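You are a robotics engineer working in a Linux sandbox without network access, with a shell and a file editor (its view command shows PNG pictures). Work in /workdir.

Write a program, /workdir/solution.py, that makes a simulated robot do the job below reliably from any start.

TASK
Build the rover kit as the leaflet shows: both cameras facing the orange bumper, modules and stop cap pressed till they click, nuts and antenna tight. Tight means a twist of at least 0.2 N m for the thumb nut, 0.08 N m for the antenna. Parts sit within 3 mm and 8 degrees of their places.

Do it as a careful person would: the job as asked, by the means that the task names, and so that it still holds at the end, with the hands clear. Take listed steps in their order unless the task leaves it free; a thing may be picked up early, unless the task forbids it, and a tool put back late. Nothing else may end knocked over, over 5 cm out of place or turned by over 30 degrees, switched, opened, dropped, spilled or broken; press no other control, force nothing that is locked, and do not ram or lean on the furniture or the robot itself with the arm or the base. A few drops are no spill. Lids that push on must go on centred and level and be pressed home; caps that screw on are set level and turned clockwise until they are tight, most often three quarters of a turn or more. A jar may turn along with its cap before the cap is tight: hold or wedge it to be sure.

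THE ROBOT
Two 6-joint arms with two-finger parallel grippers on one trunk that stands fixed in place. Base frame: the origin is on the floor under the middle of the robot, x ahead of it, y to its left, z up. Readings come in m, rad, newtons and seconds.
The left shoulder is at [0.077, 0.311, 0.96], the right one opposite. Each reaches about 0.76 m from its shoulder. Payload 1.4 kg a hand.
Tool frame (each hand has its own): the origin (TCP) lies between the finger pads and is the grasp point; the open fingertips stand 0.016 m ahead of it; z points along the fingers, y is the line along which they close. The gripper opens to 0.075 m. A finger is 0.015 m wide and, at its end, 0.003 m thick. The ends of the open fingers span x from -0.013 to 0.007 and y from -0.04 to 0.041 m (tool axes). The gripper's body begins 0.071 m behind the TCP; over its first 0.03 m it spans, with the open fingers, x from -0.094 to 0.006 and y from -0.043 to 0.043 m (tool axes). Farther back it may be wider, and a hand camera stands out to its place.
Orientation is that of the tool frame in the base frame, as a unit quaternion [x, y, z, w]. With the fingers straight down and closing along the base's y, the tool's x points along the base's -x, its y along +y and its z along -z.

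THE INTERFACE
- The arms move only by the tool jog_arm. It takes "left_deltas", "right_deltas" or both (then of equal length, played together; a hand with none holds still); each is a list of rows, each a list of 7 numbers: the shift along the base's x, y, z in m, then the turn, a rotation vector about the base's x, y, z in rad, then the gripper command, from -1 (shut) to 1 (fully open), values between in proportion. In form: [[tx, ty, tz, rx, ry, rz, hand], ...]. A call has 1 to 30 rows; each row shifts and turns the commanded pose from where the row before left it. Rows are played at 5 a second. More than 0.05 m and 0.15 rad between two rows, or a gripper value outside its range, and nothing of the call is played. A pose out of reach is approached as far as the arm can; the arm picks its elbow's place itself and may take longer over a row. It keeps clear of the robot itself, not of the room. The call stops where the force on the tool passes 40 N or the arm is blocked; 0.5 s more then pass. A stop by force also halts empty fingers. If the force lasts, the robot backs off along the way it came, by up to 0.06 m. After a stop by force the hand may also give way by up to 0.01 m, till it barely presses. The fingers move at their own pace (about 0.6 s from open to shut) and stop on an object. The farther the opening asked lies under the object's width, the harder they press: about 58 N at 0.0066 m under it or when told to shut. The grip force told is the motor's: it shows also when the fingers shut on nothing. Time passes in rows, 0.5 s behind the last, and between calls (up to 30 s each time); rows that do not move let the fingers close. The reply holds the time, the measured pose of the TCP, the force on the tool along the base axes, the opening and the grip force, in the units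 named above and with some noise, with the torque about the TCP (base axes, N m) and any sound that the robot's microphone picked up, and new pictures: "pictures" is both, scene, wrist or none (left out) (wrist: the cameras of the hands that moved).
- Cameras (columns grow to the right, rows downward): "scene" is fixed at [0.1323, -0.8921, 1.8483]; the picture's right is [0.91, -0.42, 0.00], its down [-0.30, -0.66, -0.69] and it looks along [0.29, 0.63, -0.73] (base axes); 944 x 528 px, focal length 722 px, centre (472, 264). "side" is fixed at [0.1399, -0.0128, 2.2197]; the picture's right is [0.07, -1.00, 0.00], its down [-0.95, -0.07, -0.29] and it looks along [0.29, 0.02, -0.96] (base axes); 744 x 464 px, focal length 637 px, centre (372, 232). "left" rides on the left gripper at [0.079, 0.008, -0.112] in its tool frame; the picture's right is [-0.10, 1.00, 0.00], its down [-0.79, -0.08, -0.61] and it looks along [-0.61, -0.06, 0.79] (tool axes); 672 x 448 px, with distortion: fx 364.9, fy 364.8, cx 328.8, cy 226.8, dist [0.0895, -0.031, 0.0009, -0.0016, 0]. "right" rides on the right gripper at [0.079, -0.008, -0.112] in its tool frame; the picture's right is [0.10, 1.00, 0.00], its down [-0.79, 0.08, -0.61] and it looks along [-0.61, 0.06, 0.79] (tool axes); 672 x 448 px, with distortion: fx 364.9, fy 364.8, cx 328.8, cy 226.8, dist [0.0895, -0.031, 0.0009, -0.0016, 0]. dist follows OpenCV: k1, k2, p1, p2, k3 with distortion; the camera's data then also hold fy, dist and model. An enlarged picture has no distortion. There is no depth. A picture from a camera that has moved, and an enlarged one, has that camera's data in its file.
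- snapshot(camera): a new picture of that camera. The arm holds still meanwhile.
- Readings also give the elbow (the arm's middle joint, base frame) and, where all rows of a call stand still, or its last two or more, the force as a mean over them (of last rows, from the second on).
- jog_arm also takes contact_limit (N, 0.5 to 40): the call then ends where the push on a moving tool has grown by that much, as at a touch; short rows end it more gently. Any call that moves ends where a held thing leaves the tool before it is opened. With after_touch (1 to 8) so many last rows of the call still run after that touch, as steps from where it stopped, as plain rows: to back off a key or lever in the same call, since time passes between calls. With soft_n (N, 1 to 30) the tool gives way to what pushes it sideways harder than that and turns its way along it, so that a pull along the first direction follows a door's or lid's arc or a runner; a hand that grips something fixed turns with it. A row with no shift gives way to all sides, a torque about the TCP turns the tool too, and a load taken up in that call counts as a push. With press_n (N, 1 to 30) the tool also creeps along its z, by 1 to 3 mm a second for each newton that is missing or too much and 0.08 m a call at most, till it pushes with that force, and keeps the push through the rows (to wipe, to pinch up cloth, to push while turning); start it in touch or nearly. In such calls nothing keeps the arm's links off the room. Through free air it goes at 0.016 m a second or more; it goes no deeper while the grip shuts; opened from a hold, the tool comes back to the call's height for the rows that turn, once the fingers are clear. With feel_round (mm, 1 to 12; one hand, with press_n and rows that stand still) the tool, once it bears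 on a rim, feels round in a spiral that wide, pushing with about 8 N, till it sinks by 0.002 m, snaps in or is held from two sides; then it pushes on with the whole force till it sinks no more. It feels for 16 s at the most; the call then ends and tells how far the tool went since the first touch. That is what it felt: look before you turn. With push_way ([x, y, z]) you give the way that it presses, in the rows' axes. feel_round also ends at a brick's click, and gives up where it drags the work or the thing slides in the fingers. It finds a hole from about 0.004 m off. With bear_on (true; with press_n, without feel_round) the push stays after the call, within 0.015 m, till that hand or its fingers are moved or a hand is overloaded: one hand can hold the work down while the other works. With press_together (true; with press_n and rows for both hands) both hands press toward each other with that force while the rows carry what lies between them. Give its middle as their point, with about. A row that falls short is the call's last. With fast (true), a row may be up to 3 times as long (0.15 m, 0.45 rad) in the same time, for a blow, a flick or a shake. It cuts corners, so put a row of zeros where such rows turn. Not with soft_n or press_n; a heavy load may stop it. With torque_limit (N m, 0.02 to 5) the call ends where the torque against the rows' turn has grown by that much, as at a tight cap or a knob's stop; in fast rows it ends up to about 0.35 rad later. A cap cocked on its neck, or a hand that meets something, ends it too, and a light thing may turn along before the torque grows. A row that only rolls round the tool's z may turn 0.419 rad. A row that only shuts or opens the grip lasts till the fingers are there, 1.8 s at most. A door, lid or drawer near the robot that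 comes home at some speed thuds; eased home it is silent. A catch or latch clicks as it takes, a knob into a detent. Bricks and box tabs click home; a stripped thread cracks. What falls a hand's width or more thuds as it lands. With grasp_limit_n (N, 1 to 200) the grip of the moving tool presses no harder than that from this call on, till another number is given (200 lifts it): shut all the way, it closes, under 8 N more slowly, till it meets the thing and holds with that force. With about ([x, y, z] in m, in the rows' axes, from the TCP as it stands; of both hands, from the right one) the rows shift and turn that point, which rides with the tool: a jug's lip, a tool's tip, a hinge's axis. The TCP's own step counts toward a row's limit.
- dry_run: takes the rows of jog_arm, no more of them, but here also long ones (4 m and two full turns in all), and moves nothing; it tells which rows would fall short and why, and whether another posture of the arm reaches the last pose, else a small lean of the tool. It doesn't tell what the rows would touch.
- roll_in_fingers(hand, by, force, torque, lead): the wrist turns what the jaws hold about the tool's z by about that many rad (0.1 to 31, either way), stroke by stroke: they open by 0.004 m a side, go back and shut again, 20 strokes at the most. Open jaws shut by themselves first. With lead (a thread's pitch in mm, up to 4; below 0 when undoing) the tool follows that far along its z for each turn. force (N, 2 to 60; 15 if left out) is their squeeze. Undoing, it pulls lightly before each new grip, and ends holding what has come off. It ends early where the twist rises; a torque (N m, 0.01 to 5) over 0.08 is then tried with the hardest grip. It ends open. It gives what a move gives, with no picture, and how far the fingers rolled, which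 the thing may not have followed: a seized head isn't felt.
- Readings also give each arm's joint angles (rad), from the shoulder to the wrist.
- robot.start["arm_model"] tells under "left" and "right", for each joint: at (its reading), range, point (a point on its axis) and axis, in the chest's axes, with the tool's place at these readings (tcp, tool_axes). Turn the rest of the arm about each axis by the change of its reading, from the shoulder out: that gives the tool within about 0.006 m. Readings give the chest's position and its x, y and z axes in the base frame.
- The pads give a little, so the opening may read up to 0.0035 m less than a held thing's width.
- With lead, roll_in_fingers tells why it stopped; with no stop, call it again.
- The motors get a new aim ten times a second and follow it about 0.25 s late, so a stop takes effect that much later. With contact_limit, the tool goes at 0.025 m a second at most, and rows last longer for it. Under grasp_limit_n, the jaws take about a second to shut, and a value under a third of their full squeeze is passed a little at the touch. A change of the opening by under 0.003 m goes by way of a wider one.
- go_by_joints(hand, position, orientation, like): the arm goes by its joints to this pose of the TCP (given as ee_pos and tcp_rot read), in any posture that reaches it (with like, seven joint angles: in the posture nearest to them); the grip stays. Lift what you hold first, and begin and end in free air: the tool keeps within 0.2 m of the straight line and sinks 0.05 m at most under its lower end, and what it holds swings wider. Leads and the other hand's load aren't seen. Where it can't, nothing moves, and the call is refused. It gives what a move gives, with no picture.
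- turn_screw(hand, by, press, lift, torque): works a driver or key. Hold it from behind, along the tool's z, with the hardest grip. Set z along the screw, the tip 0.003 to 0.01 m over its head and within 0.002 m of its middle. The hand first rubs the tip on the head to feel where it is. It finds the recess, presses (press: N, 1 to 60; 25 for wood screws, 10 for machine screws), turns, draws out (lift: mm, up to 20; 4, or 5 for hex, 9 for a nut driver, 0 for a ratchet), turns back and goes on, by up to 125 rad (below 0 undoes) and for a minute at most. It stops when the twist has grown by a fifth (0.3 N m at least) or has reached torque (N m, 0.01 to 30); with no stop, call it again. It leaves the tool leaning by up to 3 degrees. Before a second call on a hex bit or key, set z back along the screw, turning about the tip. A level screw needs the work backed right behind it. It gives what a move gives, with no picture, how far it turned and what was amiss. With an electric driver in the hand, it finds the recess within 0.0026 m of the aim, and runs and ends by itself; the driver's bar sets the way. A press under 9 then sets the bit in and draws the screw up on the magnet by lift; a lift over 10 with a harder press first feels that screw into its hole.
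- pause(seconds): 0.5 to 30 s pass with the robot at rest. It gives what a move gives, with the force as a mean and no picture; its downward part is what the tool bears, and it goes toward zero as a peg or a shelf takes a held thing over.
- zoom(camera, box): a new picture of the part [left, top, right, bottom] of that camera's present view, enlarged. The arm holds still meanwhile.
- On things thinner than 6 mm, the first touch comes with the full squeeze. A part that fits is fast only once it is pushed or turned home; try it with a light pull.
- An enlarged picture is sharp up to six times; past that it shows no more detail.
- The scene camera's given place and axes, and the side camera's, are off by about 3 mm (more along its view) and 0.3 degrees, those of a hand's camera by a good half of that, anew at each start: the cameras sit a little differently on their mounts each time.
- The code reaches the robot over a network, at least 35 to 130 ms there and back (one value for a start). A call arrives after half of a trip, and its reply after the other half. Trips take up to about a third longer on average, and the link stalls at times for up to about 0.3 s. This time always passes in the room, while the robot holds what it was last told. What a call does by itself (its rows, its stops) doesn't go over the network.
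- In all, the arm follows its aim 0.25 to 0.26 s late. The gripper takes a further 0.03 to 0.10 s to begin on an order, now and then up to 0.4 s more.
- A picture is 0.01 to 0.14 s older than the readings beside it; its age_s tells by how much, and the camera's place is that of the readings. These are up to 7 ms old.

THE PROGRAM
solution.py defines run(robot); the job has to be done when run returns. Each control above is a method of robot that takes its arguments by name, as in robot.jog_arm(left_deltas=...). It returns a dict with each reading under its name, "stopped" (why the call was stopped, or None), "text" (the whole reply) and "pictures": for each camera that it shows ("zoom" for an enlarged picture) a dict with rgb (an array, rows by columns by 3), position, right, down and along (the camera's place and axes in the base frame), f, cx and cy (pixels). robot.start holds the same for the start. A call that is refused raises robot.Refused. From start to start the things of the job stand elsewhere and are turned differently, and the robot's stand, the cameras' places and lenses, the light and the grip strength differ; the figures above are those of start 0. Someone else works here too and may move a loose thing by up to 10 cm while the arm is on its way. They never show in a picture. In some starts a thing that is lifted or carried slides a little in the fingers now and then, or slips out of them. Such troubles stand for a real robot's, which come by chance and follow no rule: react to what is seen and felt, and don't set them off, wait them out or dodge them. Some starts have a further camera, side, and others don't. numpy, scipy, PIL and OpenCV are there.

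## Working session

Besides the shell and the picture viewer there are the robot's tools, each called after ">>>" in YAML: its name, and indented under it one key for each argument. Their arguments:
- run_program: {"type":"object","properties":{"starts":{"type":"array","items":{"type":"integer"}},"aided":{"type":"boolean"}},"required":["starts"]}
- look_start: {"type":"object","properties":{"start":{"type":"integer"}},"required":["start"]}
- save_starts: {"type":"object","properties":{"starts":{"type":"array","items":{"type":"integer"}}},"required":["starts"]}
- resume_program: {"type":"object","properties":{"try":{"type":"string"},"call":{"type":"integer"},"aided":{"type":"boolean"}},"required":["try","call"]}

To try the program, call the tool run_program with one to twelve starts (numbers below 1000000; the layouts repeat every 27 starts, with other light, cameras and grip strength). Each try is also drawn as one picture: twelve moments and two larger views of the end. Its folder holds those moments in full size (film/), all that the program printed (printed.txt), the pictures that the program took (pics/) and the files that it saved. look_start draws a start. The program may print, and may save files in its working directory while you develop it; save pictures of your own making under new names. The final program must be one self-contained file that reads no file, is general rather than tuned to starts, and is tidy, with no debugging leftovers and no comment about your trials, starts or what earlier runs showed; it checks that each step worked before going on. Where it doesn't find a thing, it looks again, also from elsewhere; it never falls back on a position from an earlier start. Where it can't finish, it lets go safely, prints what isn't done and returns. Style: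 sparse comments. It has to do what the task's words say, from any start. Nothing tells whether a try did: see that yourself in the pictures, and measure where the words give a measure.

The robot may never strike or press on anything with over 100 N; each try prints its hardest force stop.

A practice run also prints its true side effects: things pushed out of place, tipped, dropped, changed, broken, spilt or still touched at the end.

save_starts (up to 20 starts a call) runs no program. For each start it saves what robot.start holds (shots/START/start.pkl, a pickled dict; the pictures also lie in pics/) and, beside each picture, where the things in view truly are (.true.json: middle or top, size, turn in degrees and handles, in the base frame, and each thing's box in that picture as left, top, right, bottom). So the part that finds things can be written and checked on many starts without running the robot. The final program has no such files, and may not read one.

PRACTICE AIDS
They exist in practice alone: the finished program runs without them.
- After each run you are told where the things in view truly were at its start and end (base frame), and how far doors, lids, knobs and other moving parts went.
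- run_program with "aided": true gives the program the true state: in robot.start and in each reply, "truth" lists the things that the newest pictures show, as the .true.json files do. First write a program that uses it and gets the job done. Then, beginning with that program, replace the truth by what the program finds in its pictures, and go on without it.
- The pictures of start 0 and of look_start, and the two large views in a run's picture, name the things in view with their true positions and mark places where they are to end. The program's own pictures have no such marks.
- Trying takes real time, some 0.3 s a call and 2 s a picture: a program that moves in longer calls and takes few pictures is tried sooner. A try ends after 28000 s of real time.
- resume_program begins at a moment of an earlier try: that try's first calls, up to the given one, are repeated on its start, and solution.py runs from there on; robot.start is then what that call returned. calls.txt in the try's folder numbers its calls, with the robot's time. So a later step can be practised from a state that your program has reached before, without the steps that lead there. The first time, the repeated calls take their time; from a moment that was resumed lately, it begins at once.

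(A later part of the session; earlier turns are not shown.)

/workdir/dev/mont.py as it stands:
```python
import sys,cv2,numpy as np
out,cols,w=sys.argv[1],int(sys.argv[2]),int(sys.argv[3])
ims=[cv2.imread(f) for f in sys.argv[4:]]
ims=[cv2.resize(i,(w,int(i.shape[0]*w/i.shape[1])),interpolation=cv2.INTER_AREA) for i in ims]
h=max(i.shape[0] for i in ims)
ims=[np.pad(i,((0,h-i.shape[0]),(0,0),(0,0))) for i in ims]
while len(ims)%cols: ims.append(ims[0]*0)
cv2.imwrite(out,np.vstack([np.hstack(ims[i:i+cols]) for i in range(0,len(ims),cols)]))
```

```bash
cd /workdir; cat src/h_work.py
```

```text
# ---------------------------------------------------------------- picking up and setting on

SLIDERS = ('computer', 'battery', 'driver')
# At flatter tilts the fingertips slide over a part and do not take it along.
CLINGING = (28, 36, 42)


def down(force):
    return np.array([0, 0, -force, 0, 0, 0])


class Worker(Finder):
    def pick(self, hand, part, G, width):
        hold = inv(G) @ part.T

        def goal(z):
            return shifted(part.T @ inv(hold), z * UP)

        self.approach(hand, goal(0.03), opening(width), [goal(0)])
        if self.sight([hand], part, 2.0) < SEEN:
            raise Lost(part)
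        self.move(hand, goal(0.015), 0.008)
        self.settle(hand, goal(0.015), 1.5 * MM, 2)
        self.move(hand, goal(0), 0.006)
        self.settle(hand, goal(0), 1.5 * MM, 2)
        self.grip(hand, 0)
        if not max(-0.005, -0.7 * width) < hand.width - width < 0.003:
            self.grip(hand, opening(width))
            self.move(hand, goal(0.035), 0.01)
            raise Lost(part, 'was missed by the fingers')
        self.home = part.parent, part.local
        self.belief.attach(part, hand.tool)
        hand.held, hand.span = part, hand.width
        self.belief.loosen(part, np.array([0.7 * MM, MM, 0.7 * MM, DEG, DEG, DEG]), axes=hand.T)
        self.move(hand, shifted(hand.T, 0.028 * UP), 0.008)

    def relax(self, hand):
        self.follow(hand, [hand.T] * 2, down(0))

    def release(self, hand, host):
        part, hand.held = hand.held, None
        self.belief.attach(part, host)
        self.follow(hand, [hand.T] * 2, down(0.4))
        widths = [min(OPEN, hand.width + k * MM) for k in ((9, 13, 18, 25, 32) if hand.width > 0.005 else (5,))]
        self.grip(hand, max(widths, key=lambda w: min(self.room(hand, shifted(hand.T, z * UP), w, most=0.008) for z in (0, 0.015, 0.03))))

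    def rise(self, hand, height=0.025):
        """Lifts the hand, and tilts it up where the arm would not reach otherwise."""
        T = shifted(hand.T, height * UP)
        ways = [swung(T, apply(T, TIP), a * DEG * turn(heading_of(T) * UP)[:, 1]) for a in (0, -3, 3, -6, 6, -10)]
        goal = max(ways, key=lambda T: min(0.28, hand.joints(T)[1]))
        self.move(hand, goal, 0.008)
        self.settle(hand, goal, 4 * MM, 2)

    def jostle(self):
        self.belief.loosen(self.named('base'), spread(0.4, 0, 0, 0.25))
        if self.holder(self.named('mast')):
            self.belief.loosen(self.named('rack'), spread(1, 0, 0, 0.5))

    def off(self, part, seat):
        """How far a part's foot lies from a seat, in base axes."""
        return gap(seat.T, part.T)

    def over(self, part, seat, height):
        """The tool pose that holds a part over its seat, a little flatter if the arm would be too straight."""
        T, hand = shifted(seat.T, height * UP), self.holder(part)
        G = T @ inv(part.local)
        ways = [swung(G, T[:3, 3], -a * DEG * turn(heading_of(G) * UP)[:, 1]) for a in range(4)]
        return max(ways, key=lambda G: min(-57 * DEG, hand.joints(G)[0][2]))

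    def astray(self, part, seat):
        d = self.off(part, seat)
        return np.linalg.norm(d[:2]) + abs(d[5]) * part.model.radius * 0.6 * (part.name not in ROUND) + 0.015 * np.linalg.norm(d[3:5])

    def carry(self, hand, part, seat, entry):
        """Takes the held part to just over its seat, with the other hand looking on."""
        G = self.stance(hand, part, part.local, seat.T, entry + 0.008, hand.width + 3 * MM, -9)[1]
        if part.name in ROUND:
            seat.put(pose(seat.T[:3, 3], turn(UP * wrap(yaw_of(G @ part.local) - yaw_of(seat.T))) @ seat.T[:3, :3]))
        high = next((z for z in (0.02, 0.015) if hand.joints(shifted(G, (entry + z) * UP))[1] > 0.07), 0.01)
        poses = [shifted(G, z * UP) for z in (0, entry / 2, entry + high, entry)]
        other = self.other(hand)
        V = self.vantage(other, part, poses)

        def look_on():
            if np.abs(gap(other.T, V)).max() > 0.005 and self.apart(other, V) > 0.03:
                with suppress(NoWay):
                    self.travel(other, V)

        look_on()
        self.approach(hand, poses[2], later=poses)
        look_on()

    def align(self, hand, part, seat, height):
        """Brings the held part over its seat by sight, coming down to this height."""
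        for look in range(4):
            before = self.off(part, seat)
            if not self.watch(self.hands, part, 0.2 if look else 1.0):
                raise Failed(f'the {part.name} is not to be made out in the fingers')
            if look and np.linalg.norm((self.off(part, seat) - before)[:2]) < 1.5 * MM:
                break
            self.move(hand, self.over(part, seat, height + 0.003), 0.005)
        for _ in range(2):
            if self.astray(part, seat) < MM:
                break
            self.move(hand, self.over(part, seat, height), 0.005)

    def wiggle(self, hand, goal, radius, force):
        """Comes down to a pose, pushes lightly and circles there."""
        way = steps(hand.T, goal, 0.002) + [goal]
        circle = [s * np.array([np.cos(a), np.sin(a), 0]) for s, a in zip(np.linspace(0.5, 1.1, 10), np.arange(10))] + [np.zeros(3)]
        pushes = [down(0)] * len(way) + [np.r_[0.2 * radius * c, 0, 0, 0] + down(force * min(1, (i + 1) / 4)) for i, c in enumerate(circle)]
        self.follow(hand, way + [shifted(goal, radius * MM * c) for c in circle], np.array(pushes))
        self.jostle()

    def enter(self, hand, part, seat, entry):
        """Gets the held part started on its seat."""
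        for attempt in range(3):
            self.align(hand, part, seat, entry + 0.003)
            for radius in (1.3, 2.0, 3.0):
                self.wiggle(hand, self.over(part, seat, entry - MM), radius, 1.0 + radius / 3)
                if radius > 1.5 or self.off(part, seat)[2] > entry - 0.0045 or self.loose_deck(part):
                    self.watch(self.hands, part, 0.5)
                if self.off(part, seat)[2] < entry - 0.003:
                    return
            self.relax(hand)
            self.move(hand, self.over(part, seat, entry + 0.012), 0.005)
        raise Failed(f'the {part.name} does not go on')

    def lower(self, hand, part, seat):
        """Takes the held part down the posts in stages, and eases it where it binds."""
        for _ in range(12):
            height = self.off(part, seat)[2] - 0.02
            if height < 0.004:
                break
            goal = self.over(part, seat, height)
            self.follow(hand, steps(hand.T, goal, 0.007) + [goal], down(0))
            if self.off(part, seat)[2] > height + 0.007:
                self.relax(hand)
                self.watch(self.hands, part, 1.0)
                self.wiggle(hand, self.over(part, seat, self.off(part, seat)[2] - 0.003), 2.0, 1.5)

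    def press(self, hand, part, seat):
        """Pushes the held part home, harder if it should click and has not."""
        goal = self.over(part, seat, 0)
        path = steps(hand.T, goal, 0.007)
        self.follow(hand, path + [goal] * 2, np.array([down(0)] * len(path) + [down(1), down(2)]))
        for force in (3.5, 6):
            if part.name in CLICKS and not self.clicked and (force < 4 or part.name != 'stereo camera'):
                self.follow(hand, [goal] * 3, down(force))
        self.jostle()

    def set_down(self, hand, part, spot):
        self.carry(hand, part, spot, 0.003)
        self.watch(self.hands, part, 1.0)
        self.move(hand, self.over(part, spot, 0.004), 0.006)
        self.follow(hand, [self.over(part, spot, 0)] * 3, np.array([down(0), down(0.5), down(1)]))
        self.release(hand, spot.parent)
        self.rise(hand)
        self.belief.loosen(part, spread(1, 2, 2, 0))
        self.belief.know(part, flat(*part.local[:2, 3], spot.local[2, 3], yaw_of(part.local)), spread(50, 0.1, 0.1, 50))

    def spots(self, part):
        """Free places where a part could be set down, the nearest first."""
        deck, spots = self.named('top deck'), []
        if deck.parent and part.model.radius < 0.025:
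            spots += [Frame(flat(x * MM, y * MM, 5 * MM), deck) for x, y in ((-38, -12), (-42, -55), (36, -5), (0, -72))]
        turns = [0] if part.name in ROUND else [0, 18, -18, 35, -35] + [70, -70, 105, -105] * (part is self.fallen)
        bench = [flat(x, self.middle + y, BENCH, yaw_of(part.T) + a * DEG)
                 for x in np.arange(0.45, 0.63, 0.04) for y in np.arange(-0.445, 0.4, 0.05) for a in turns]
        spots += [Frame(T) for T in sorted(bench, key=lambda T: np.linalg.norm(gap(part.T, T) * (1, 1, 0, 0, 0, 0.08)))]
        others = [b for b in self.parts if b is not part]
        return [s for s in spots if clearance([Body('', part.model, shifted(s.T, 0.012 * UP))], others, 0.01) > 0.008]

    def detour(self, part, goal, rise, least, lead_in):
        """A free place from which a part is easier to take to its goal, and the way there that lead_in gives."""
        best = least + 0.15, None, None
        for spot in self.spots(part)[:130]:
            onward = self.ease_from(part, spot.T, goal, rise, best[0])
            if onward > best[0] + 0.05:
                ease, *way = lead_in(spot)
                if ease > least + 0.1 and ease + 0.3 > best[0] + 0.05:
                    best = min(onward, ease + 0.3), spot, way
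            if best[0] > 0.7:
                break
        return best[1:]

    def relay(self, part, goal, rise, least):
        """Sets a part down where a hand can take it on to its goal."""
        if self.plan(part, part.T, 0.02)[0] < least + 0.1:
            return False
        spot, way = self.detour(part, goal, rise, least, lambda spot: self.plan(part, spot.T, 0.02))
        if spot:
            self.pick(way[0], part, *way[1:])
            self.set_down(way[0], part, spot)
        return bool(spot)

    def landing(self, hand, part, G, width, quarter, enough):
        """The easiest tool pose for letting go of a part, so that it falls the rest of a turn, and the pose in which it lands."""
        best, hold, R = (enough, None, None), inv(G) @ part.T, turn(quarter) @ G[:3, :3]
        R = turn(-np.arctan2(*(R[1::-1, 2] - R[1::-1, 0])) * UP) @ R
        corners, middle = apply(hold, part.model.corners), apply(hold, part.model.middle)
        others, leans = [b for b in self.parts if b is not part], []
        for short in np.radians([0, 8, -8, 16, -16, 23, -23, 30, -30, 37, 44]):
            A = turn((0, short, 0)) @ R
            foot = corners[np.argmin(corners @ A[2])]
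            drop = max(MM, 0.004 + A[2] @ foot - (gripper_model(round(width, 3)).corners @ A[2]).min())
            if drop < 0.008 and (not short or np.sign(short) * A[0] @ (foot - middle) > 2.2 * MM):
                leans.append((short, foot, drop))
        for spot in self.clearings(hand, part) if leans else ():
            for swing in np.radians([0, 25, -25, 50, -50, 180]):
                Z = turn((self.bearing(hand, spot) + swing) * UP)
                landed = pose(spot - Z @ R @ middle + ((middle - corners) @ R[2]).max() * UP, Z @ R)
                for short, foot, drop in leans:
                    H, cost = shifted(swung(landed, apply(landed, foot), short * Z[:, 1]), drop * UP), 0.3 * abs(short) + 0.02
                    ease = self.ease(hand, H, width, part, best[0] + cost) - cost if best[0] + cost < 1 else 0
                    if (ease > best[0] and hand.joints(shifted(H, 0.03 * UP))[1] > 0.1
                            and clearance([Body('', part.model, landed @ hold)], others) > 0.012):
                        best = ease + 0.02, H, shifted(landed @ hold, 0.5 * MM * UP)
        return best

    def clearings(self, hand, part):
        """Some open points on the bench near a hand's shoulder."""
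        others, disc = [b for b in self.parts if b is not part], self.models['lidar']
        grid = [flat(x + part.model.radius, self.middle + y, BENCH) for x in np.arange(0.43, 0.62, 0.04) for y in np.arange(-0.445, 0.42, 0.04)]
        grid.sort(key=lambda T: np.linalg.norm(T[:2, 3] - hand.origin[:2, 3]))
        return list(islice((T[:3, 3] for T in grid if clearance([Body('', disc, T)], others, 0.003) > 0.002), 8))

    def tumble(self, part):
        """Turns a toppled part a quarter toward upright, or else sets it down where that is easier."""
        best = 0.05, None
        for G, width, axes in grasps(part):
            quarters = [v for v in np.pi / 2 * np.array(axes) if lean_of(turn(v) @ part.T[:3, :3]) < lean_of(part.T) - 0.7]
            for hand in self.hands:
                here = min(self.ease(hand, shifted(G, z * UP), opening(width), part, 0.15) for z in (0, 0.03))
                for quarter, worth in [(v, 1) for v in quarters] + [(np.zeros(3), 0.25)]:
                    enough = max(0.15, best[0] / worth + 0.03)
                    if here > enough:
                        there, *way = self.landing(hand, part, G, min(OPEN, width + 0.024), quarter, enough)
                        best = (worth * min(here, there), hand, G, width, *way) if there > enough else best
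        if best[1] is None:
            raise Lost(part, 'has toppled where it cannot be gripped')
        _, hand, G, width, H, landed = best
        self.pick(hand, part, G, width)
        self.approach(hand, shifted(H, 0.03 * UP), later=[H])
        self.move(hand, H, 0.006)
        self.settle(hand, H, 2 * MM, 2)
        hand.held = None
        self.belief.attach(part, None)
        self.grip(hand, min(OPEN, width + 0.024))
        back = unit((H[:3, 0] - H[:3, 2]) * (1, 1, 0)) * abs(H[2, 1])
        self.move(hand, shifted(hand.T, 0.035 * back + 0.004 * UP), 0.006)
        self.rise(hand, 0.04)
        part.local = landed

    def nearest(self, part):
        return self.left if part.T[1, 3] > self.middle - 0.04 else self.right

    def drag(self, part, goal, rise, least):
        """Slides a flat part over the bench under two fingertips, to where it can be picked up."""
        hand = self.nearest(part)
        top = apply(part.T, part.model.corners[:, 2].max() * UP)
        width = 0.85 * np.ptp(part.model.solids[-1].corners[:, 1])
        others = [b for b in self.parts if b is not part]

        def slide(spot):
            return [part.T] + steps(part.T, spot.T, 0.012, 0.08)

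        def lead_in(spot):
            if spot.parent or clearance([Body('', part.model, T) for T in slide(spot)[2:]], others, 0.01) < 0.006:
                return 0, None
            return self.touch(hand, [(top, slide(spot))], part, width, tilts=CLINGING)

        spot, way = self.detour(part, goal, rise, least, lead_in)
        if not spot:
            return False
        path = way[0]
        hold = inv(part.T) @ path[0]
        self.approach(hand, shifted(path[0], 0.025 * UP), width, path[::4])
        if self.sight([hand], part, 2.0) < SEEN:
            raise Lost(part)
        path = [T @ hold for T in slide(spot)]
        self.move(hand, shifted(path[0], 0.003 * UP), 0.008)
        self.follow(hand, [path[0]] * 3, np.array([down(1), down(3), down(4)]))
        hold = inv(hand.T) @ part.T
        self.follow(hand, path, np.r_[2.5 * unit(path[-1][:3, 3] - path[0][:3, 3]), 0, 0, 0] + down(4))
        self.relax(hand)
        T = hand.T @ hold
        part.local = flat(*T[:2, 3], BENCH, yaw_of(T))
        self.rise(hand, 0.04)
        if self.sight([hand], part, 5.0) < DIM:
            raise Lost(part)
        return True

    def rake(self, part):
        """Draws a part that lies beyond the fingers' reach nearer with the foot of the mast."""
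        hand, mast = self.nearest(part), self.named('mast')
        grips = [(hold_for(point, h * DEG, tilt * DEG), w * MM) for tilt in (32, 40, 46, 52) for point, w, h in GRIPS['mast'][3:]]
        grips = [(hold, w) for hold, w in grips if self.stance(hand, mast, hold, mast.T, 0.04, opening(w))[0] > 0.55]
        if part.parent or mast.parent is not self.named('rack') or not grips or np.linalg.norm(gap(hand.origin, part.T)[:2]) < 0.62:
            return False
        (hold, width), others = grips[0], [b for b in self.parts if b is not part]

        def stroke(heading, length):
            """Pairs of the tool's pose and the part's."""
            ahead, R = turn(heading * UP)[:, 0], aim(heading, 77 * DEG)
            corners = apply(part.T, part.model.corners) - part.T[:3, 3]
            foot = part.T[:3, 3] + ((corners @ ahead).max() + 0.022) * ahead + (corners[:, 2].max() - 0.007) * UP
            return [(pose(foot - R @ hold[:3, 3] - s * ahead, R), shifted(part.T, min(0, 0.01 - s) * ahead))
                    for s in np.arange(0, length, 0.005)]

        def clear(way):
            return all(self.ease(hand, G, width, part) > 0.3 and clearance([Body('', part.model, T)], others, 0.01) > 0.003
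                       for G, T in stroke(*way)[::2])

        way = next(filter(clear, [(self.bearing(hand, part.T[:3, 3]) + a * DEG, length)
                                  for length in (0.088, 0.063, 0.038) for a in (0, 12, -12, 24, -24)]), None)
        if way is None:
            return False
        self.pick(hand, mast, mast.T @ inv(hold), width)
        above = shifted(stroke(*way)[0][0], 0.03 * UP)
        self.approach(hand, above)
        self.settle(hand, above, 2 * MM, 2)
        path, places = zip(*stroke(*way))
        self.move(hand, path[0], 0.006)
        self.settle(hand, path[0], 2 * MM, 2)
        self.follow(hand, path, down(0.3))
        part.local = places[-1]
        self.rise(hand, 0.04)
        self.stow(mast)
        if not self.spot(part, [(None, part.local)], hand):
            raise Lost(part)
        return True

    def stow(self, mast):
        self.mount(mast, Frame(flat(dict(RACK)['mast'] * MM, 0, 8 * MM), self.named('rack')), 14.5 * MM)

    def right_up(self, part):
        for _ in range(6):
            if not self.inspect(part, [part.T] + laid(part, part.T, postures(part.name))):
                raise Lost(part)
            if lean_of(part.T) < 60 * DEG:
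                return
            self.tumble(part)
        raise Lost(part, 'does not come upright')

    def fetch(self, part, goal, rise):
        """Picks a part up with the hand that can take it to its goal; gives that hand."""
        if self.holder(self.named('mast')):
            self.stow(self.named('mast'))
        if part.name == 'stereo camera' and part is not self.fallen:
            self.inspect(part, [part.T, part.T @ flat(0, 0, 0, np.pi)])
        for moves in range(7):
            if part is self.fallen and part.parent is not self.named('rack') and postures(part.name):
                self.right_up(part)
            ease, hand, G, width = self.plan(part, goal, rise)
            slide = part.name in SLIDERS and lean_of(part.T) < 4 * DEG and ease < (0.45 if moves else 0.3)
            carry = ease < (0.3 if moves else 0.55)
            if moves == 6 or not (slide and self.drag(part, goal, rise, ease) or carry and self.relay(part, goal, rise, ease)
                                  or not hand and self.rake(part)):
                break
        if hand is None:
            raise Lost(part, 'is out of reach')
        self.pick(hand, part, G, width)
        return hand

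    def lean_on(self, hand, G, force):
        self.move(hand, shifted(G, 0.003 * UP), 0.008)
        self.follow(hand, [G] * 4, np.outer((0, 0.3, 0.7, 1), down(force)))

    def steady(self, hand, deck, others=()):
        """The easiest way to set the fingertips on the rear of the plywood deck."""
        points = (-40.5, 44, 16.7), (40.5, 44, 16.7), (-58, 45, 4.7), (58, 45, 4.7)
        return self.touch(hand, [(apply(deck.T, np.array(p) * MM), [deck.T]) for p in points], deck, 0.008, others)

    def level(self, deck):
        """Presses the rear of the plywood deck down if it has tipped."""
        for force in (5, 7, 9):
            if lean_of(deck.local) < 1.5 * DEG:
                break
            ease, path, hand = max(((*self.steady(h, deck), h) for h in self.hands), key=lambda s: s[0])
            if path is None:
                raise Failed('the rear of the plywood deck is out of reach')
            self.approach(hand, shifted(path[0], 0.022 * UP), 0.008, path)
            self.lean_on(hand, path[0], force)
            self.relax(hand)
            self.rise(hand, 0.035)
            self.jostle()
            self.sight([hand], deck, 0.2)

    def tap(self, part):
        """Presses on a part with the fingertips till it clicks; the other hand keeps a loose deck from tipping."""
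        top = apply(part.T, part.model.corners[:, 2].max() * UP)
        hand = max(self.hands, key=lambda h: self.touch(h, [(top, [part.T])], part, 0.008)[0] + 0.3 * (np.linalg.norm(h.T[:3, 3] - top) < 0.08))
        path = self.touch(hand, [(top, [part.T])], part, 0.008)[1]
        if path is None:
            raise Failed(f'the top of the {part.name} is out of reach')
        G, other, deck, hold = path[0], self.other(hand), self.loose_deck(part), None
        self.approach(hand, shifted(G, 0.022 * UP), 0.008, [G])
        with suppress(NoWay):
            path = deck and self.steady(other, deck, hand.shape() + hand.shape(G) + hand.shape(shifted(G, 0.03 * UP)))[1]
            if path:
                self.travel(other, shifted(path[0], 0.022 * UP), 0.008)
                self.lean_on(other, path[0], 6)
                hold = other
        self.lean_on(hand, G, 2)
        for force in (4, 6, 8, 10, 12, 15):
            if self.clicked or deck and force > 8 or not self.follow(hand, [G] * 3, down(force)):
                break
        for h in [hand, hold] if hold else [hand]:
            self.relax(h)
            self.rise(h)
        self.jostle()
        self.sight([hand], part, 0.5, 1, 0.5)

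    def screw(self, part, seat):
        """Runs a nut or the antenna down stroke by stroke, with a grip that slips, and then tightens it."""
        squeeze, torque = THREADS[part.name]
        width = GRIPS[part.name][0][1] * MM
        wide = opening(width)

        def height():
            return self.off(part, seat)[2]

        def axis():
            return shifted(seat.T, max(0, height()) * UP)

        def stroke():
            return [axis() @ G for G in arc]

        def swing(to):
            poses = stroke()
            at = int(np.argmin([np.linalg.norm(gap(hand.T, G)[3:]) for G in poses]))
            way = poses[at:to + 1] if at < to else poses[to:at + 1][::-1]
            if self.play({hand: [wide] + hand.orders(steps(hand.T, poses[at], 0.006)[:-1] + way)}):
                hand.learn()

        def look():
            self.jostle()
            for up in (0.6, 2):
                if self.sight([hand], part, 0.05, up, 0.05) > DIM + 0.05:
                    return
            self.rise(hand)
            raise Lost(part)

        self.belief.know(part, pose(seat.local[:3, 3] + height() * UP, turn(yaw_of(part.local) * UP)), spread(0.25, 50, 0.4, 50))
        hand, arc = max(((h, self.arc(h, part, axis())) for h in self.hands), key=lambda a: len(a[1]) + 2 * self.near(a[0], part))
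        if len(arc) < 3:
            raise Failed(f'there is no room to turn the {part.name}')
        lookout = int(np.argmax([self.visible(part, seat.T, (G @ hand.mount)[:3, 3]) - 0.012 * i - 0.05 * (i > 0) for i, G in enumerate(arc)]))
        arc = [inv(axis()) @ G for G in arc]
        if not self.near(hand, part) or min(self.apart(hand, G) for G in stroke()) < 0.04:
            if self.near(hand, part):
                self.rise(hand)
            self.approach(hand, shifted(stroke()[len(arc) // 2], 0.025 * UP), wide, stroke())
            look()
            self.move(hand, stroke()[len(arc) // 2], 0.008)
        stalled, stops = False, 0
        for count in range(150):
            looking = count % max(2, 20 // len(arc)) == 0 or stalled
            if looking:
                swing(lookout)
                look()
            if lookout or not looking:
                swing(0)
            poses = stroke()
            self.settle(hand, poses[0], 2 * MM, 3)
            if stalled or height() < 0.2 * MM:
                self.grip(hand, 0, 2.5 * squeeze)
                start, firm = hand.T, abs(hand.width - width) < 0.004
                slow = [G for A, B in zip(poses, poses[1:8]) for G in steps(A, B, 0.01, 0.036)]
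                stalled = not self.follow(hand, slow, down(0), torque_limit=torque) and 'torque' in self.stop
                tight = stalled and firm and height() < SEATED[part.name] and (not stops or abs(gap(start, hand.T)[5]) < 22 * DEG)
                stops = stops + 1 if tight else 0
                if stops == 2:
                    break
            else:
                stalled = not self.play({hand: [0.0] + hand.orders(poses[1:], down(0.5))}, grasp_limit_n=squeeze, torque_limit=0.4 * torque)
        self.grip(hand, wide)
        self.rise(hand)
        if stops < 2:
            raise Failed(f'the {part.name} does not get tight')

    def near(self, hand, part):
        return np.linalg.norm(hand.T[:3, 3] - part.T[:3, 3]) < 0.04

    def seat(self, name, index):
        host, places, entry = SEATS[name]
        return Frame(pose(np.array(places[index]) * MM), self.named(host)), entry * MM

    def started(self, part, seat, entry):
        d = self.off(part, seat)
        return np.linalg.norm(d[:2]) < 0.004 and d[2] < entry - 0.002

    def mount(self, part, seat, entry):
        if 'spacer' in part.name:
            # It slides down the last bit by itself, which leaves more room for the hand.
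            seat, entry = Frame(shifted(seat.local, 0.012 * UP), seat.parent), entry - 0.012
        hand = self.holder(part) or self.fetch(part, seat.T, entry + 0.008)
        self.clicked = False
        if not self.started(part, seat, entry):
            self.carry(hand, part, seat, entry)
            self.enter(hand, part, seat, entry)
        if part.name not in THREADS:
            self.lower(hand, part, seat)
            self.press(hand, part, seat)
        self.release(hand, seat.parent)
        if 'spacer' in part.name:
            part.put(shifted(part.T, -(self.off(part, seat)[2] + 0.012) * UP))
        if part.name not in THREADS:
            self.rise(hand)
        if self.sight(self.hands, part, 1, 1.5, 1) < DIM:
            self.rise(hand)
            raise Lost(part)

    def fasten(self, part, seat):
        deck = part is not self.loose_deck(part) and self.loose_deck(part)
        if part.name in THREADS:
            self.screw(part, seat)
        elif part.name in CLICKS and not self.clicked:
            if deck:
                self.level(deck)
            self.tap(part)
        if deck:
            self.level(deck)
```

```bash
cd /workdir; cat src/i_job.py; sed -n '/> RECOVER/,/FAILED/p' runs/033_start6/printed.txt | head -12 | cut -c1-250; python3 dev/mont.py /tmp/m.jpg 4 400 runs/033_start0/v0112.jpg runs/033_start0/v0116.jpg runs/033_start6/v0091.jpg runs/033_start6/v0100.jpg runs/033_start6/v0060.jpg runs/033_start6/v0059.jpg runs/033_start10/v0116.jpg runs/033_start10/v0125.jpg
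```

```text
# ---------------------------------------------------------------- the job

class Builder(Worker):
    def post_grips(self, hand, base, post, poses, low):
        """Ways to hold a post while the base goes through these poses: (ease, tool poses), best first."""
        found, home = [], base.local
        for z in (low, low + 15, low + 30):
            points = [apply(T, np.array([*post, z]) * MM) for T in poses]
            for tilt in np.radians([52, 58, 64, 46, 40]):
                for swing in np.radians([-10, 5, 20, 35, 48, -22]) * -hand.sign:
                    path = [pose(p, aim(self.bearing(hand, p) + swing, tilt)) for p in points]
                    ease = 1.0
                    for k in (0, -1, len(poses) // 2):
                        base.local = poses[k]
                        ease = min(ease, self.ease(hand, path[k], 0.024, None, 0.2)) if ease > 0.2 else ease
                    found.append((ease - (z - low) / 300, path))
        base.local = home
        return sorted(found, key=lambda f: -f[0])[:8]

    def shift_base(self, goal, low):
        """Slides and turns the base on the bench, with a hand on each side post."""
        base = self.named('base')
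        poses = [base.T] + steps(base.T, goal, 0.005, 0.05)
        pairs = [(min(a, b, min(clearance(self.left.shape(A[k], 0.024), self.right.shape(B[k], 0.024), 0.03) for k in (0, -1)) / 0.03), A, B)
                 for a, A in self.post_grips(self.left, base, POSTS[0], poses, low)[:4]
                 for b, B in self.post_grips(self.right, base, POSTS[1], poses, low)[:4]]
        ease, *paths = max(pairs, key=lambda p: p[0])
        if ease < 0.2:
            raise Failed('the base is out of reach')
        paths = dict(zip(self.hands, paths))
        holds = {hand: inv(base.T) @ path[0] for hand, path in paths.items()}

        def behind(T):
            return shifted(T, -0.03 * T[:3, 2])

        for hand in self.hands:
            go = self.approach if hand is self.left else self.travel
            go(hand, behind(base.T @ holds[hand]), 0.024)
            if self.track([hand.side], base, apply(base.T, (0, 0, 0.08)), 0.3, spread(0.5, 0, 0, 0.3)) < DIM:
                raise Lost(base)
            self.move(hand, base.T @ holds[hand], 0.008)
        for hand in self.hands:
            hand.grip = 0
        self.play({hand: [hand.order] for hand in self.hands}, grasp_limit_n=20)
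        marks = [apply(inv(base.T), hand.T[:3, 3]) for hand in self.hands]
        pushes = {hand: np.array([np.r_[3 * unit(B[:3, 3] - A[:3, 3]), 0, 0, 0] for A, B in zip(path, path[1:])]) for hand, path in paths.items()}
        self.play({hand: hand.orders(path[1:], pushes[hand] * np.minimum(1, np.arange(1, len(path))[:, None] / 3), False) for hand, path in paths.items()})
        for _ in range(4):
            if max(np.linalg.norm(gap(hand.T, path[-1])[:2]) for hand, path in paths.items()) < 0.004:
                break
            self.play({hand: [displaced(hand.order, s * gap(hand.T, path[-1])) for s in (0.45, 0.9)] for hand, path in paths.items()})
        self.play({hand: hand.orders([hand.T] * 3) for hand in self.hands})
        was, now = marks[1] - marks[0], self.right.T[:3, 3] - self.left.T[:3, 3]
        T = flat(0, 0, BENCH, np.arctan2(now[1], now[0]) - np.arctan2(was[1], was[0]))
        base.local = shifted(T, ((self.left.T[:3, 3] + self.right.T[:3, 3]) / 2 - apply(T, np.mean(marks, 0))) * (1, 1, 0))
        for hand in self.hands:
            hand.grip = 0.024
        self.play({hand: [hand.order] for hand in self.hands}, grasp_limit_n=200)
        self.play({hand: hand.orders(steps(hand.T, behind(hand.T), 0.008)) for hand in self.hands})
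        if self.track(('left', 'right'), base, apply(base.T, (0, 0, 0.08)), 0.3, spread(2, 0, 0, 1.5)) < DIM:
            raise Lost(base)

    def place_base(self, yaw, low):
        """Brings the base as near to the robot as the rack allows, turned so that the next parts can be reached."""
        base = self.named('base')
        others = [b for b in self.parts if base not in b.chain()]
        goals = [flat(x, y, BENCH, yaw * DEG) for x in np.arange(0.56, 0.7, 0.003) for y in np.arange(-0.1, 0.16, 0.01)]
        goals.sort(key=lambda T: T[0, 3] + np.interp(abs(T[1, 3] - 0.04), (0, 0.01, 0.14), (0, 0.002, 0.14)))
        for _ in range(5):
            goal = next((T for T in goals if clearance([Body('', base.model, T)], others, 0.012) > 0.011), flat(*base.T[:3, 3], yaw * DEG))
            d = gap(base.T, goal)
            if np.linalg.norm(d[:2]) < 0.008 and abs(d[5]) < 5 * DEG:
                break
            try:
                self.shift_base(between(base.T, goal, 1 / np.ceil(abs(d[5]) + 0.001)), low)
            except Lost:
                self.recover(base, [])

    def install(self, name, index=0):
        """Sets the next part of this kind on its seat and makes it fast."""
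        seat, entry = self.seat(name, index)
        base = self.named('base')
        part = next(b for b in self.parts if b.name == name and base not in b.chain())
        self.home, self.clicked, lost = (part.parent, part.local), False, False
        for attempt in range(7):
            try:
                if lost:
                    self.recover(part, [(seat.parent, shifted(seat.local, 0.002 * UP)), self.home])
                    lost = False
                elif attempt:
                    self.review()
                fast = name in CLICKS or name in THREADS
                if self.holder(part) or not (self.started(part, seat, entry) if fast else self.seated(part, seat)):
                    self.mount(part, seat, entry)
                if self.started(part, seat, entry):
                    self.fasten(part, seat)
                if self.seated(part, seat) and (self.clicked or name not in CLICKS):
                    return
            except Failed as trouble:
                print(trouble)
                lost = lost or isinstance(trouble, Lost)
        raise Failed(f'the {name} could not be fitted')

    def seated(self, part, seat):
        d = self.off(part, seat)
        square = lean_of(part.T) < 5 * DEG and (part.name in ROUND or abs(d[5]) < 6 * DEG)
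        return square and np.linalg.norm(d[:2]) < 0.003 and d[2] < SEATED.get(part.name, 2.5 * MM)

    def steps(self):
        def fit_on(name, index=0):
            return name, lambda: self.install(name, index)

        yield 'look round', self.survey
        yield 'base', lambda: self.place_base(-115, 75)
        yield from (fit_on('driver'), fit_on('battery'))
        yield from (fit_on('short spacer', i) for i in (2, 1, 0))
        yield from (fit_on('plywood deck'), fit_on('stereo camera'))
        yield 'turn of the base', lambda: self.place_base(-28, 110)
        yield fit_on('computer')
        yield from (fit_on('long spacer', i) for i in (2, 1, 0))
        yield fit_on('top deck')
        yield from (fit_on('nut', i) for i in (2, 1, 0))
        yield from (fit_on(name) for name in ('stop cap', 'lidar', 'antenna', 'mast'))

    def put_away(self, hand):
        """Sets down what a hand still holds."""
        part = hand.held
        for spot in [Frame(self.home[1], self.home[0])] + self.spots(part):
            if hand.held and self.stance(hand, part, part.local, spot.T, 0.02, hand.width + 3 * MM, 0.2)[1] is not None:
                with suppress(Failed):
                    self.set_down(hand, part, spot)

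    def finish(self):
        for hand in self.hands:
            if hand.held:
                self.put_away(hand)
            with suppress(Failed):
                self.approach(hand, self.rest(hand))


def run(robot):
    builder = Builder(robot)
    todo = list(builder.steps())
    try:
        while todo:
            todo[0][1]()
            todo.pop(0)
    except (Failed, robot.Refused) as trouble:
        print(f'Stopped: {trouble}. Not done: {", ".join(name for name, _ in todo)}.')
    builder.finish()
    if not todo:
        print('The rover is built.')
46/56 > RECOVER
48/67 > REVIEW
53/68   spotfit v[53] x4 all 0.68 stere 0.40/222 0.40 | moved 0.0 0.0 0.0 0.0 0.0 0.0
53/68   spot stereo camera None False
56/74   spotfit v[56] x4 all 0.70 stere 0.64/176 0.64 | moved 1.7 -0.0 -0.1 0.1 0.0 1.6
56/74     paint spot v56 0.99
56/74   spot stereo camera right True
60/78   inspect v60 [2 l90 h169] 0.49+0.0+0.0 [6 l90 h-11] 0.49-0.4+0.0 [0 l0 h169] 0.42+1.9+0.0 [5 l0 h-11] 0.43+0.0+0.0 [8 l180 h-11] 0.38+2.0-1.0
60/78 > INSPECT stereo camera False at 559 -409 753 head 170 lean 0
60/78 FAILED the stereo camera is not where it was
76/105 > RECOVER
78/112 > REVIEW
```

View /tmp/m.jpg

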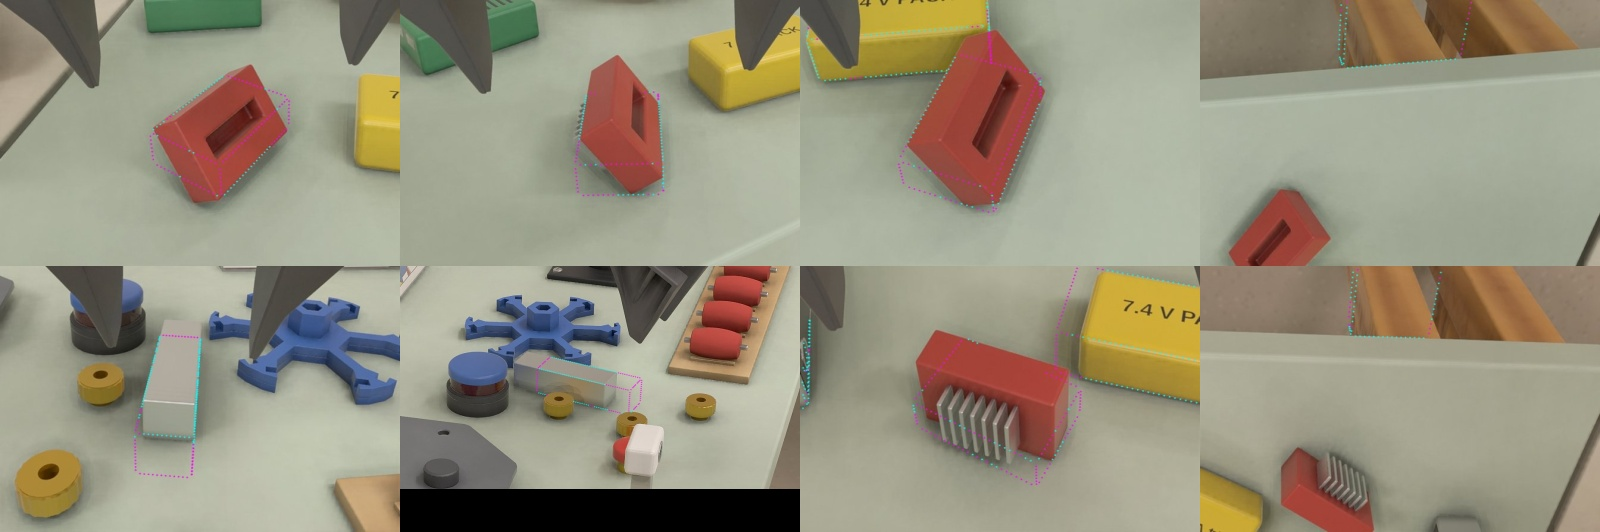

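```bash
cd /workdir; cat src/b_models.py; cat src/f_grips.py
```

```text
BLACK, SLATE, WOOD, GREEN = (44, 46, 42), (81, 86, 81), (166, 140, 87), (140, 155, 125)
BRASS, ORANGE, BLUE, RED = (135, 105, 28), (175, 95, 30), (38, 68, 125), (155, 47, 38)
YELLOW, LEAF, WHITE, FINGER = (185, 160, 33), (52, 110, 63), (185, 190, 172), (52, 53, 47)
SILVER = (150, 154, 139)

POSTS = ((-74, -22), (74, -22), (0, 78))
POST_TOP = 160
MASS = {'driver': 0.035, 'battery': 0.105, 'short spacer': 0.012, 'plywood deck': 0.135, 'stereo camera': 0.075, 'computer': 0.08,
        'long spacer': 0.02, 'top deck': 0.17, 'nut': 0.03, 'stop cap': 0.01, 'lidar': 0.08, 'antenna': 0.015, 'mast': 0.03}


def base_model():
    m = Model().drum(0, 0, 97.5, 16.4, 48.3, BLACK).tray(0, -35, 77, 45.4, 2.9, 48.3, 58.5, BLACK)
    m.box(0, 30, 31.3, 7.4, 48.3, 56.2, BLACK)
    rim = [(100.5 * np.cos(a), 100.5 * np.sin(a)) for a in np.linspace(-152, -28, 13) * DEG]
    m.prism(rim, 20.1, 40.5, ORANGE, '')
    for z in (20.1, 40.5):
        m.arc(0, 0, z, 100.5, -152, -28)
    for x, y in rim[::12]:
        m.line((x, y, 20.1), (x, y, 40.5))
    for x, y in POSTS:
        m.drum(x, y, 3.93, 48.3, 144, None, 's').drum(x, y, 3.8, 144, 157.5, None, 's')
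        m.drum(x, y, 3.8, 157.5, POST_TOP, None, 'h', 2.5)
    return m


def deck_model(colour):
    m = Model().prism([(99.9 * np.cos(a), 99.9 * np.sin(a)) for a in (np.arange(8) + 0.5) * np.pi / 4], 0.1, 4.7, colour, 'lh')
    for x, y in POSTS:
        m.arc(x, y, 4.7, 4.6)
    return m


def kit_models():
    ply = deck_model(WOOD).tray(0, 20, 84, 58, 2.9, 4.7, 16.7, BLACK).box(0, -63.8, 23.4, 7.6, 4.7, 11.6, BLACK)
    top = deck_model(SLATE).drum(0, -40, 13.8, 4.7, 15.7, BLACK).drum(0, 26, 6.9, 4.7, 12, BLACK)
    top.tray(-46, 40, 21.5, 21.5, 2.9, 4.7, 22.4, BLACK)
    top.drum(46, 40, 4.8, 4.7, 8.4, BRASS).drum(46, 40, 2.35, 8.4, 16, BRASS, 'hs')
    short, long = Model().drum(0, 0, 8.85, 0, 36, BLUE), Model().drum(0, 0, 8.85, 0, 50, None)
    short.arc(0, 0, 36, 4.3)
    long.arc(0, 0, 50, 4.3)
    nut = Model().drum(0, 0, 7.75, 0, 5.6, BRASS, 'ls').drum(0, 0, 12.6, 5.6, 16, BRASS)
    nut.arc(0, 0, 16, 3.9)
    stereo = Model().box(0, 0, 87.4, 23.4, 0.3, 25.7, SILVER).box(0, -12, 82, 0.6, 3.8, 22.2, BLACK, '')
    stereo.loop([(x, -12.3, z) for x, z in oblong(0, 13, 82, 18.4)])
    for x, r in ((-29.2, 6), (0, 3.3), (29.2, 6)):
        stereo.lens(x, -12.7, 13, r)
    mast = Model().box(0, 0, 13.4, 13.4, 0, 83, None, 'ls').box(0, 0, 39.4, 21.5, 83, 100.5, WHITE)
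    mast.lens(0, -11.5, 91.5, 6.5)
    antenna = Model().drum(0, 0, 8.2, 0, 10.6, BRASS).drum(0, 0, 8.2, 10.6, 34, BLACK, 's')
    antenna.drum(0, 0, 8.2, 34, 39.5, BLACK, 's', 4.9).drum(0, 0, 4.9, 39.5, 87.5, BLACK, 'hs', 3.7)
    lidar = Model().drum(0, 0, 26.7, 0, 20, BLACK).drum(0, 0, 23.8, 20, 29.7, BLACK, 's').drum(0, 0, 25.2, 29.7, 36.1, BLUE)
    return {
        'base': base_model(), 'plywood deck': ply, 'top deck': top, 'short spacer': short, 'long spacer': long,
        'nut': nut, 'stereo camera': stereo, 'mast': mast, 'antenna': antenna, 'lidar': lidar,
        'battery': Model().box(0, 0, 68, 36, 1, 25, YELLOW),
        'computer': Model().box(0, 0, 74.2, 48.2, 0.9, 25.1, LEAF),
        'driver': Model().box(0, 0, 49.4, 33.4, 0.3, 15.5, RED).box(0, 0, 26, 22, 15.5, 25, None, ''),
        'stop cap': Model().drum(0, 0, 10.6, 0, 11.8, YELLOW, 'ls').drum(0, 0, 14.6, 11.8, 20.5, RED, 'ls')
        .drum(0, 0, 14.6, 20.5, 22, RED, '', 10).drum(0, 0, 10, 22, 23, RED, '', 2),
        'rack': Model().box(0, 0, 374.3, 51.6, 0, 8, WOOD).tray(161.5, 0, 20.5, 20.5, 3, 8, 22.5, WOOD),
        'bars': Model().box(-45, 0, 9, 118, 0, 16, None, '').box(45, 0, 9, 118, 0, 16, None, ''),
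    }


@lru_cache(None)
def gripper_model(opening, tips=True):
    m = Model()
    for s in (-1, 1):
        def at(x, y, z):
            return x, s * (opening / MM / 2 + y), z
        waist = [at(x, y, -12) for x in (7, -31) for y in (1, 7)]
        root = [at(x, y, -42) for x in (7, -60) for y in (2.3, 19.5)]
        if tips:
            m.hull([at(x, y, 16.5) for x in (7, -6) for y in (0, 3)] + waist, FINGER)
        m.hull(waist + root, FINGER)
        m.hull(root + [at(x, y, z) for x in (7, -94) for y in (3, 27) for z in (-54, -72)], FINGER)
    m.box(-44, 0, 102, 87, -87, -64, FINGER, '').drum(-44, 0, 29, -215, -87, FINGER, '')
    camera = [(87 + 0.79 * a + 0.61 * b, y, -122.3 + 0.61 * a - 0.79 * b) for a, b in oblong(0, 0, 23, 23) for y in (-21, 21)]
    return m.box(30, 0, 100, 26, -130, -120, FINGER, '').hull(camera, FINGER)


# ---------------------------------------------------------------- grips and seats

TIP = np.array([7, 0, 16]) * MM
TILTS = np.radians([44, 48, 40, 52, 36, 55, 32, 58, 28, 62, 24, 66, 16, 8])

# where the fingertips go on each part (x, y, z in mm), its width there, and the tool's heading on it
GRIPS = {
    'battery': [((0, y, z), 70, 90) for y, z in ((0, 13), (0, 18), (7, 18))],
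    'driver': [((0, 0, 3), 50, 90)],
    'short spacer': [((0, 0, 18), 18, 90)],
    'long spacer': [((0, 0, 26), 18, 90)],
    'plywood deck': [((x, 4, 8), 3, 90) for x in (-40.5, 40.5)],
    'stereo camera': [((x, 0, z), 24, h) for x, z in ((0, 6), (-15, 6), (15, 6), (-30, 11), (30, 11)) for h in (0, 180)],
    'computer': [((x, 0, 14.5), 50, h) for x in (0, -15, 15) for h in (0, 180)],
    'top deck': [((0, -40, 7), 28, h) for h in (90, 70, 110, 50, 130)],
    'nut': [((0, 0, 3.5), 26, 90)],
    'lidar': [((0, 0, 5), 54, 90), ((0, 0, 11), 54, 90), ((0, 0, 24), 51, 90)],
    'stop cap': [((0, 0, 8), 30, 90)],
    'mast': [((0, 0, 48), 14, h) for h in (90, 0, 180)] + [((0, 0, 85), w, h) for w, h in ((40, 90), (22, 0), (22, 180))],
    'antenna': [((0, 0, 21), 16, 90)],
}

# the part that carries it, its places there (mm), and how far above them it begins to go on
SEATS = {
    'driver': ('base', [(0, 30, 50)], 6.5),
    'battery': ('base', [(0, -35, 50)], 8.5),
    'short spacer': ('base', [(x, y, 50) for x, y in POSTS], 110),
    'plywood deck': ('base', [(0, 0, 86)], 74),
    'stereo camera': ('plywood deck', [(0, -63.8, 5)], 7),
    'computer': ('plywood deck', [(0, 20, 5)], 12),
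    'long spacer': ('base', [(x, y, 91) for x, y in POSTS], 69),
    'top deck': ('base', [(0, 0, 141)], 19),
    'nut': ('base', [(x, y, 145.5) for x, y in POSTS], 14.5),
    'stop cap': ('top deck', [(0, 26, 6)], 6.3),
    'lidar': ('top deck', [(0, -40, 5)], 11),
    'antenna': ('top deck', [(46, 40, 8.8)], 7.2),
    'mast': ('top deck', [(-46, 40, 5)], 17.7),
}
CLICKS = ('driver', 'stereo camera', 'lidar', 'stop cap')
# the squeeze (N) with which it is run down, and the twist (N m) that makes it tight
THREADS = {'nut': (20, 0.42), 'antenna': (18, 0.15)}
SEATED = {'nut': 0.8 * MM, 'antenna': 0.6 * MM}


def hold_for(point, heading, tilt):
    """A part's pose in the tool's frame, with the fingertips just past a point of it."""
    R = aim(heading, tilt)
    return inv(pose((np.array(point) + 3 * np.array([np.cos(heading), np.sin(heading), 0])) * MM - R @ TIP, R))


def heading_of(T):
    return np.arctan2(-T[0, 1], T[1, 1])


def opening(width):
    return min(OPEN, width + (14 if width > 5 * MM else 10) * MM)


@lru_cache(None)
def holds(name, model, tilt):
    """The ways to hold a part at this tilt in which only the pads touch it, each with the width gripped."""
    ways = [(hold_for(point, heading * DEG, tilt), width * MM) for point, width, heading in GRIPS[name]]
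    return [(hold, width) for hold, width in ways
            if all(clearance([Body('gripper', gripper_model(round(w, 3), tips), inv(hold))], [Body(name, model)]) > MM
                   for w, tips in ((opening(width), True), (width + MM, False)))]


def grasps(part):
    """Tool poses that grip a toppled part, each with the width gripped and the axes that it can then be turned about."""
    T, middle = part.T, apply(part.T, part.model.middle)
    spins = part.name in ROUND and abs(T[2, 2]) > 0.7
    x, y = T[:2, 2 if part.name in ROUND else 0]
    for heading in np.arctan2(y, x) + np.radians(np.arange(0, 360, 20 if spins else 90)):
        F = flat(*middle, heading)
        long, wide, high = np.ptp(apply(inv(F) @ T, part.model.corners), axis=0)
        for tilt in np.radians([44, 58, 52, 30, 15, 0, -8, -16] * bool(wide < 0.07)):
            R = aim(heading, tilt)
            G = pose(middle + max(0, 0.0025 + 0.007 * (abs(R[2, 0]) - R[2, 2]) - high / 2) * UP - 0.01 * R[:, 2], R)
            yield G, wide, [F[:3, 1], -F[:3, 1]] if part.name in ROUND or wide > long else []
            if long > 0.06:
                # A part that is rolled onto one finger only drops off it if it is held by its end.
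                yield shifted(G, (0.016 - long / 2) * F[:3, 0]), wide, [F[:3, 0], -F[:3, 0]]


class Planner(Rig):
    def ease(self, hand, T, width, part, enough=0.0):
        """Up to 1: how much room the joints, the fingertips and the rest of the arm have there."""
        q, room = hand.joints(T)
        ease = min(1.0, room / 0.35, (q[2] / DEG + 67) / 18)
        others = self.obstacles(hand, [part])
        for tips, room in ((False, 9 * MM), (True, 2.4 * MM)):
            if ease > enough:
                ease = min(ease, clearance([Body('gripper', gripper_model(round(width, 3), tips), T)], others, room) / room)
        return ease

    def stance(self, hand, part, hold, T, rise, width, enough=0.0):
        """The easiest tool pose at which the held part stands at T, and can rise from there."""
        poses = [T @ inv(hold)]
        if part.name in ROUND:
            swing = self.bearing(hand, T[:3, 3]) - heading_of(poses[0])
            poses = [swung(poses[0], T[:3, 3], (swing + a * DEG) * T[:3, 2]) for a in (0, 12, -12, 24, -24, 36, -36, 50, -50, 65, -65)]
        best = enough, None
        for G in poses:
            if best[0] > 0.97:
                break
            ease = 1.0
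            for z in (rise, 0, rise / 2):
                ease = min(ease, self.ease(hand, shifted(G, z * UP), width, part, best[0])) if ease > best[0] else ease
            if ease > best[0] + 0.02 * (best[1] is not None):
                best = ease, G
        return best

    def plan(self, part, goal, rise, least=0.1):
        """The best way to carry a part there: ease, hand, the tool's pose at the part, and the width gripped."""
        best = least, None, None, None
        for tilt in np.r_[TILTS, np.radians([0, -8, -16] * bool(lean_of(part.T) > 4 * DEG))]:
            handy = 1 - 0.6 * abs(tilt - TILTS[0])
            for hand in self.hands:
                for hold, width in holds(part.name, part.model, tilt):
                    enough = (best[0] + 0.02) / handy
                    there, G = self.stance(hand, part, hold, goal, rise, min(opening(width), width + 3 * MM), enough)
                    if G is not None:
                        here, G = self.stance(hand, part, hold, part.T, 0.055, opening(width), enough)
                    if G is not None:
                        best = handy * min(here, there), hand, G, width
        return best

    def ease_from(self, part, T, goal, rise, least):
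        home = part.local
        part.put(T)
        ease = self.plan(part, goal, rise, least)[0]
        part.local = home
        return ease

    def touch(self, hand, paths, part, width, others=(), tilts=(28, 36, 44, 52, 58, 64)):
        """The easiest way to set the fingertips on a point that rides on a part through these poses."""
        best = 0.0, None
        for point, poses in paths:
            for tilt in np.radians(tilts):
                for swing in np.radians([0, -15, 15, -30, 30]):
                    R = aim(self.bearing(hand, point) + swing, tilt)
                    path = [T @ inv(poses[0]) @ pose(point - R @ TIP, R) for T in poses]
                    ease = min(0.75, clearance(hand.shape(path[0], 0.03), others, 0.03) / 0.03)
                    for T in path[::-max(1, len(path) // 3)] + path[:1]:
                        for z in (0.004, 0.03):
                            ease = min(ease, self.ease(hand, shifted(T, z * UP), width, part, best[0])) if ease > best[0] else ease
                    if ease > best[0] + 0.03:
                        best = ease, path
        return best

    def arc(self, hand, part, T):
        """Tool poses of the widest clockwise stroke round an upright part at T, if possible with the elbow well bent."""
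        point, width = GRIPS[part.name][0][:2]
        best = []
        for least, elbow in ((0.55, -44), (0.4, -50), (0.3, -55)):
            for tilt in np.radians([44, 50, 56, 60, 64, 68]):
                run = []
                for heading in self.bearing(hand, T[:3, 3]) + np.radians(np.arange(80, -81, -4)):
                    G = pose(T[:3, 3]) @ inv(hold_for(point, heading, tilt))
                    free = hand.joints(G)[0][2] > elbow * DEG and self.ease(hand, G, opening(width * MM), part, least) > least
                    run = run + [G] if free else []
                    best = max(best, run, key=len)
            if len(best) > 10:
                break
        return best[::2]

    def visible(self, part, T, eye, arms=()):
        """The share of a part at T that shows from a point."""
        marks = apply(T, part.model.points[::max(1, len(part.model.points) // 60)]) - eye
        depth = cast([b for b in self.parts if b is not part] + list(arms), eye, unit(marks))[0]
        return np.mean(depth > np.linalg.norm(marks, axis=1) - MM)

    def vantage(self, hand, part, poses):
        """A pose from which this hand sees a part well while the other takes it through these tool poses."""
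        worker = self.other(hand)
        busy = [b for T in poses for b in worker.shape(T)]
        T = poses[-1] @ inv(worker.T) @ part.T if worker.held is part else part.T
        point, screens = apply(T, (0, 0, 0.005)), worker.shape(poses[-1])[:4]
        across = unit(point - (poses[-1] @ worker.mount)[:3, 3])
        options = [hand.T] + [self.viewpoint(hand, point, distance, self.bearing(hand, point) - hand.sign * swing * DEG, rise * DEG)
                              for distance in (0.3, 0.38, 0.46) for swing in (-15, 0, 15, 30, 45, 60) for rise in (14, 25, 38)]
        scored = []
        for V in options:
            eye = V @ hand.mount
            sight = apply(inv(eye), point)
            if hand.joints(V)[1] > 0.15 and np.abs(sight[:2]).max() < 0.35 * sight[2]:
                seen = self.visible(part, T, eye[:3, 3], screens + hand.shape(V)[:1])
                angle = np.linalg.norm(np.cross(across, unit(point - eye[:3, 3])))
                scored.append((seen * angle / sight[2] ** 0.3 * (1.15 if V is options[0] else 1), V))
        for _, V in sorted(scored, key=lambda s: -s[0]):
            if self.room(hand, V) > 0.018 and clearance(hand.shape(V), busy, 0.05) > 0.04:
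                return V
        return self.rest(hand, poses)

    def rest(self, hand, poses=()):
        """A pose to wait in while the other hand goes through these."""
        T = pose(hand.origin[:3, 3] + (0.3, 0.06 * hand.sign, 0.0), aim(0.2 * hand.sign, 30 * DEG))
        busy = [b for G in poses for b in self.other(hand).shape(G)]
        return T if clearance(hand.shape(T), busy, 0.05) > 0.04 else self.aside(hand)

    def aside(self, hand):
        return pose(hand.origin[:3, 3] + (0.13, 0.2 * hand.sign, 0.02), aim(hand.sign, 5 * DEG))
```

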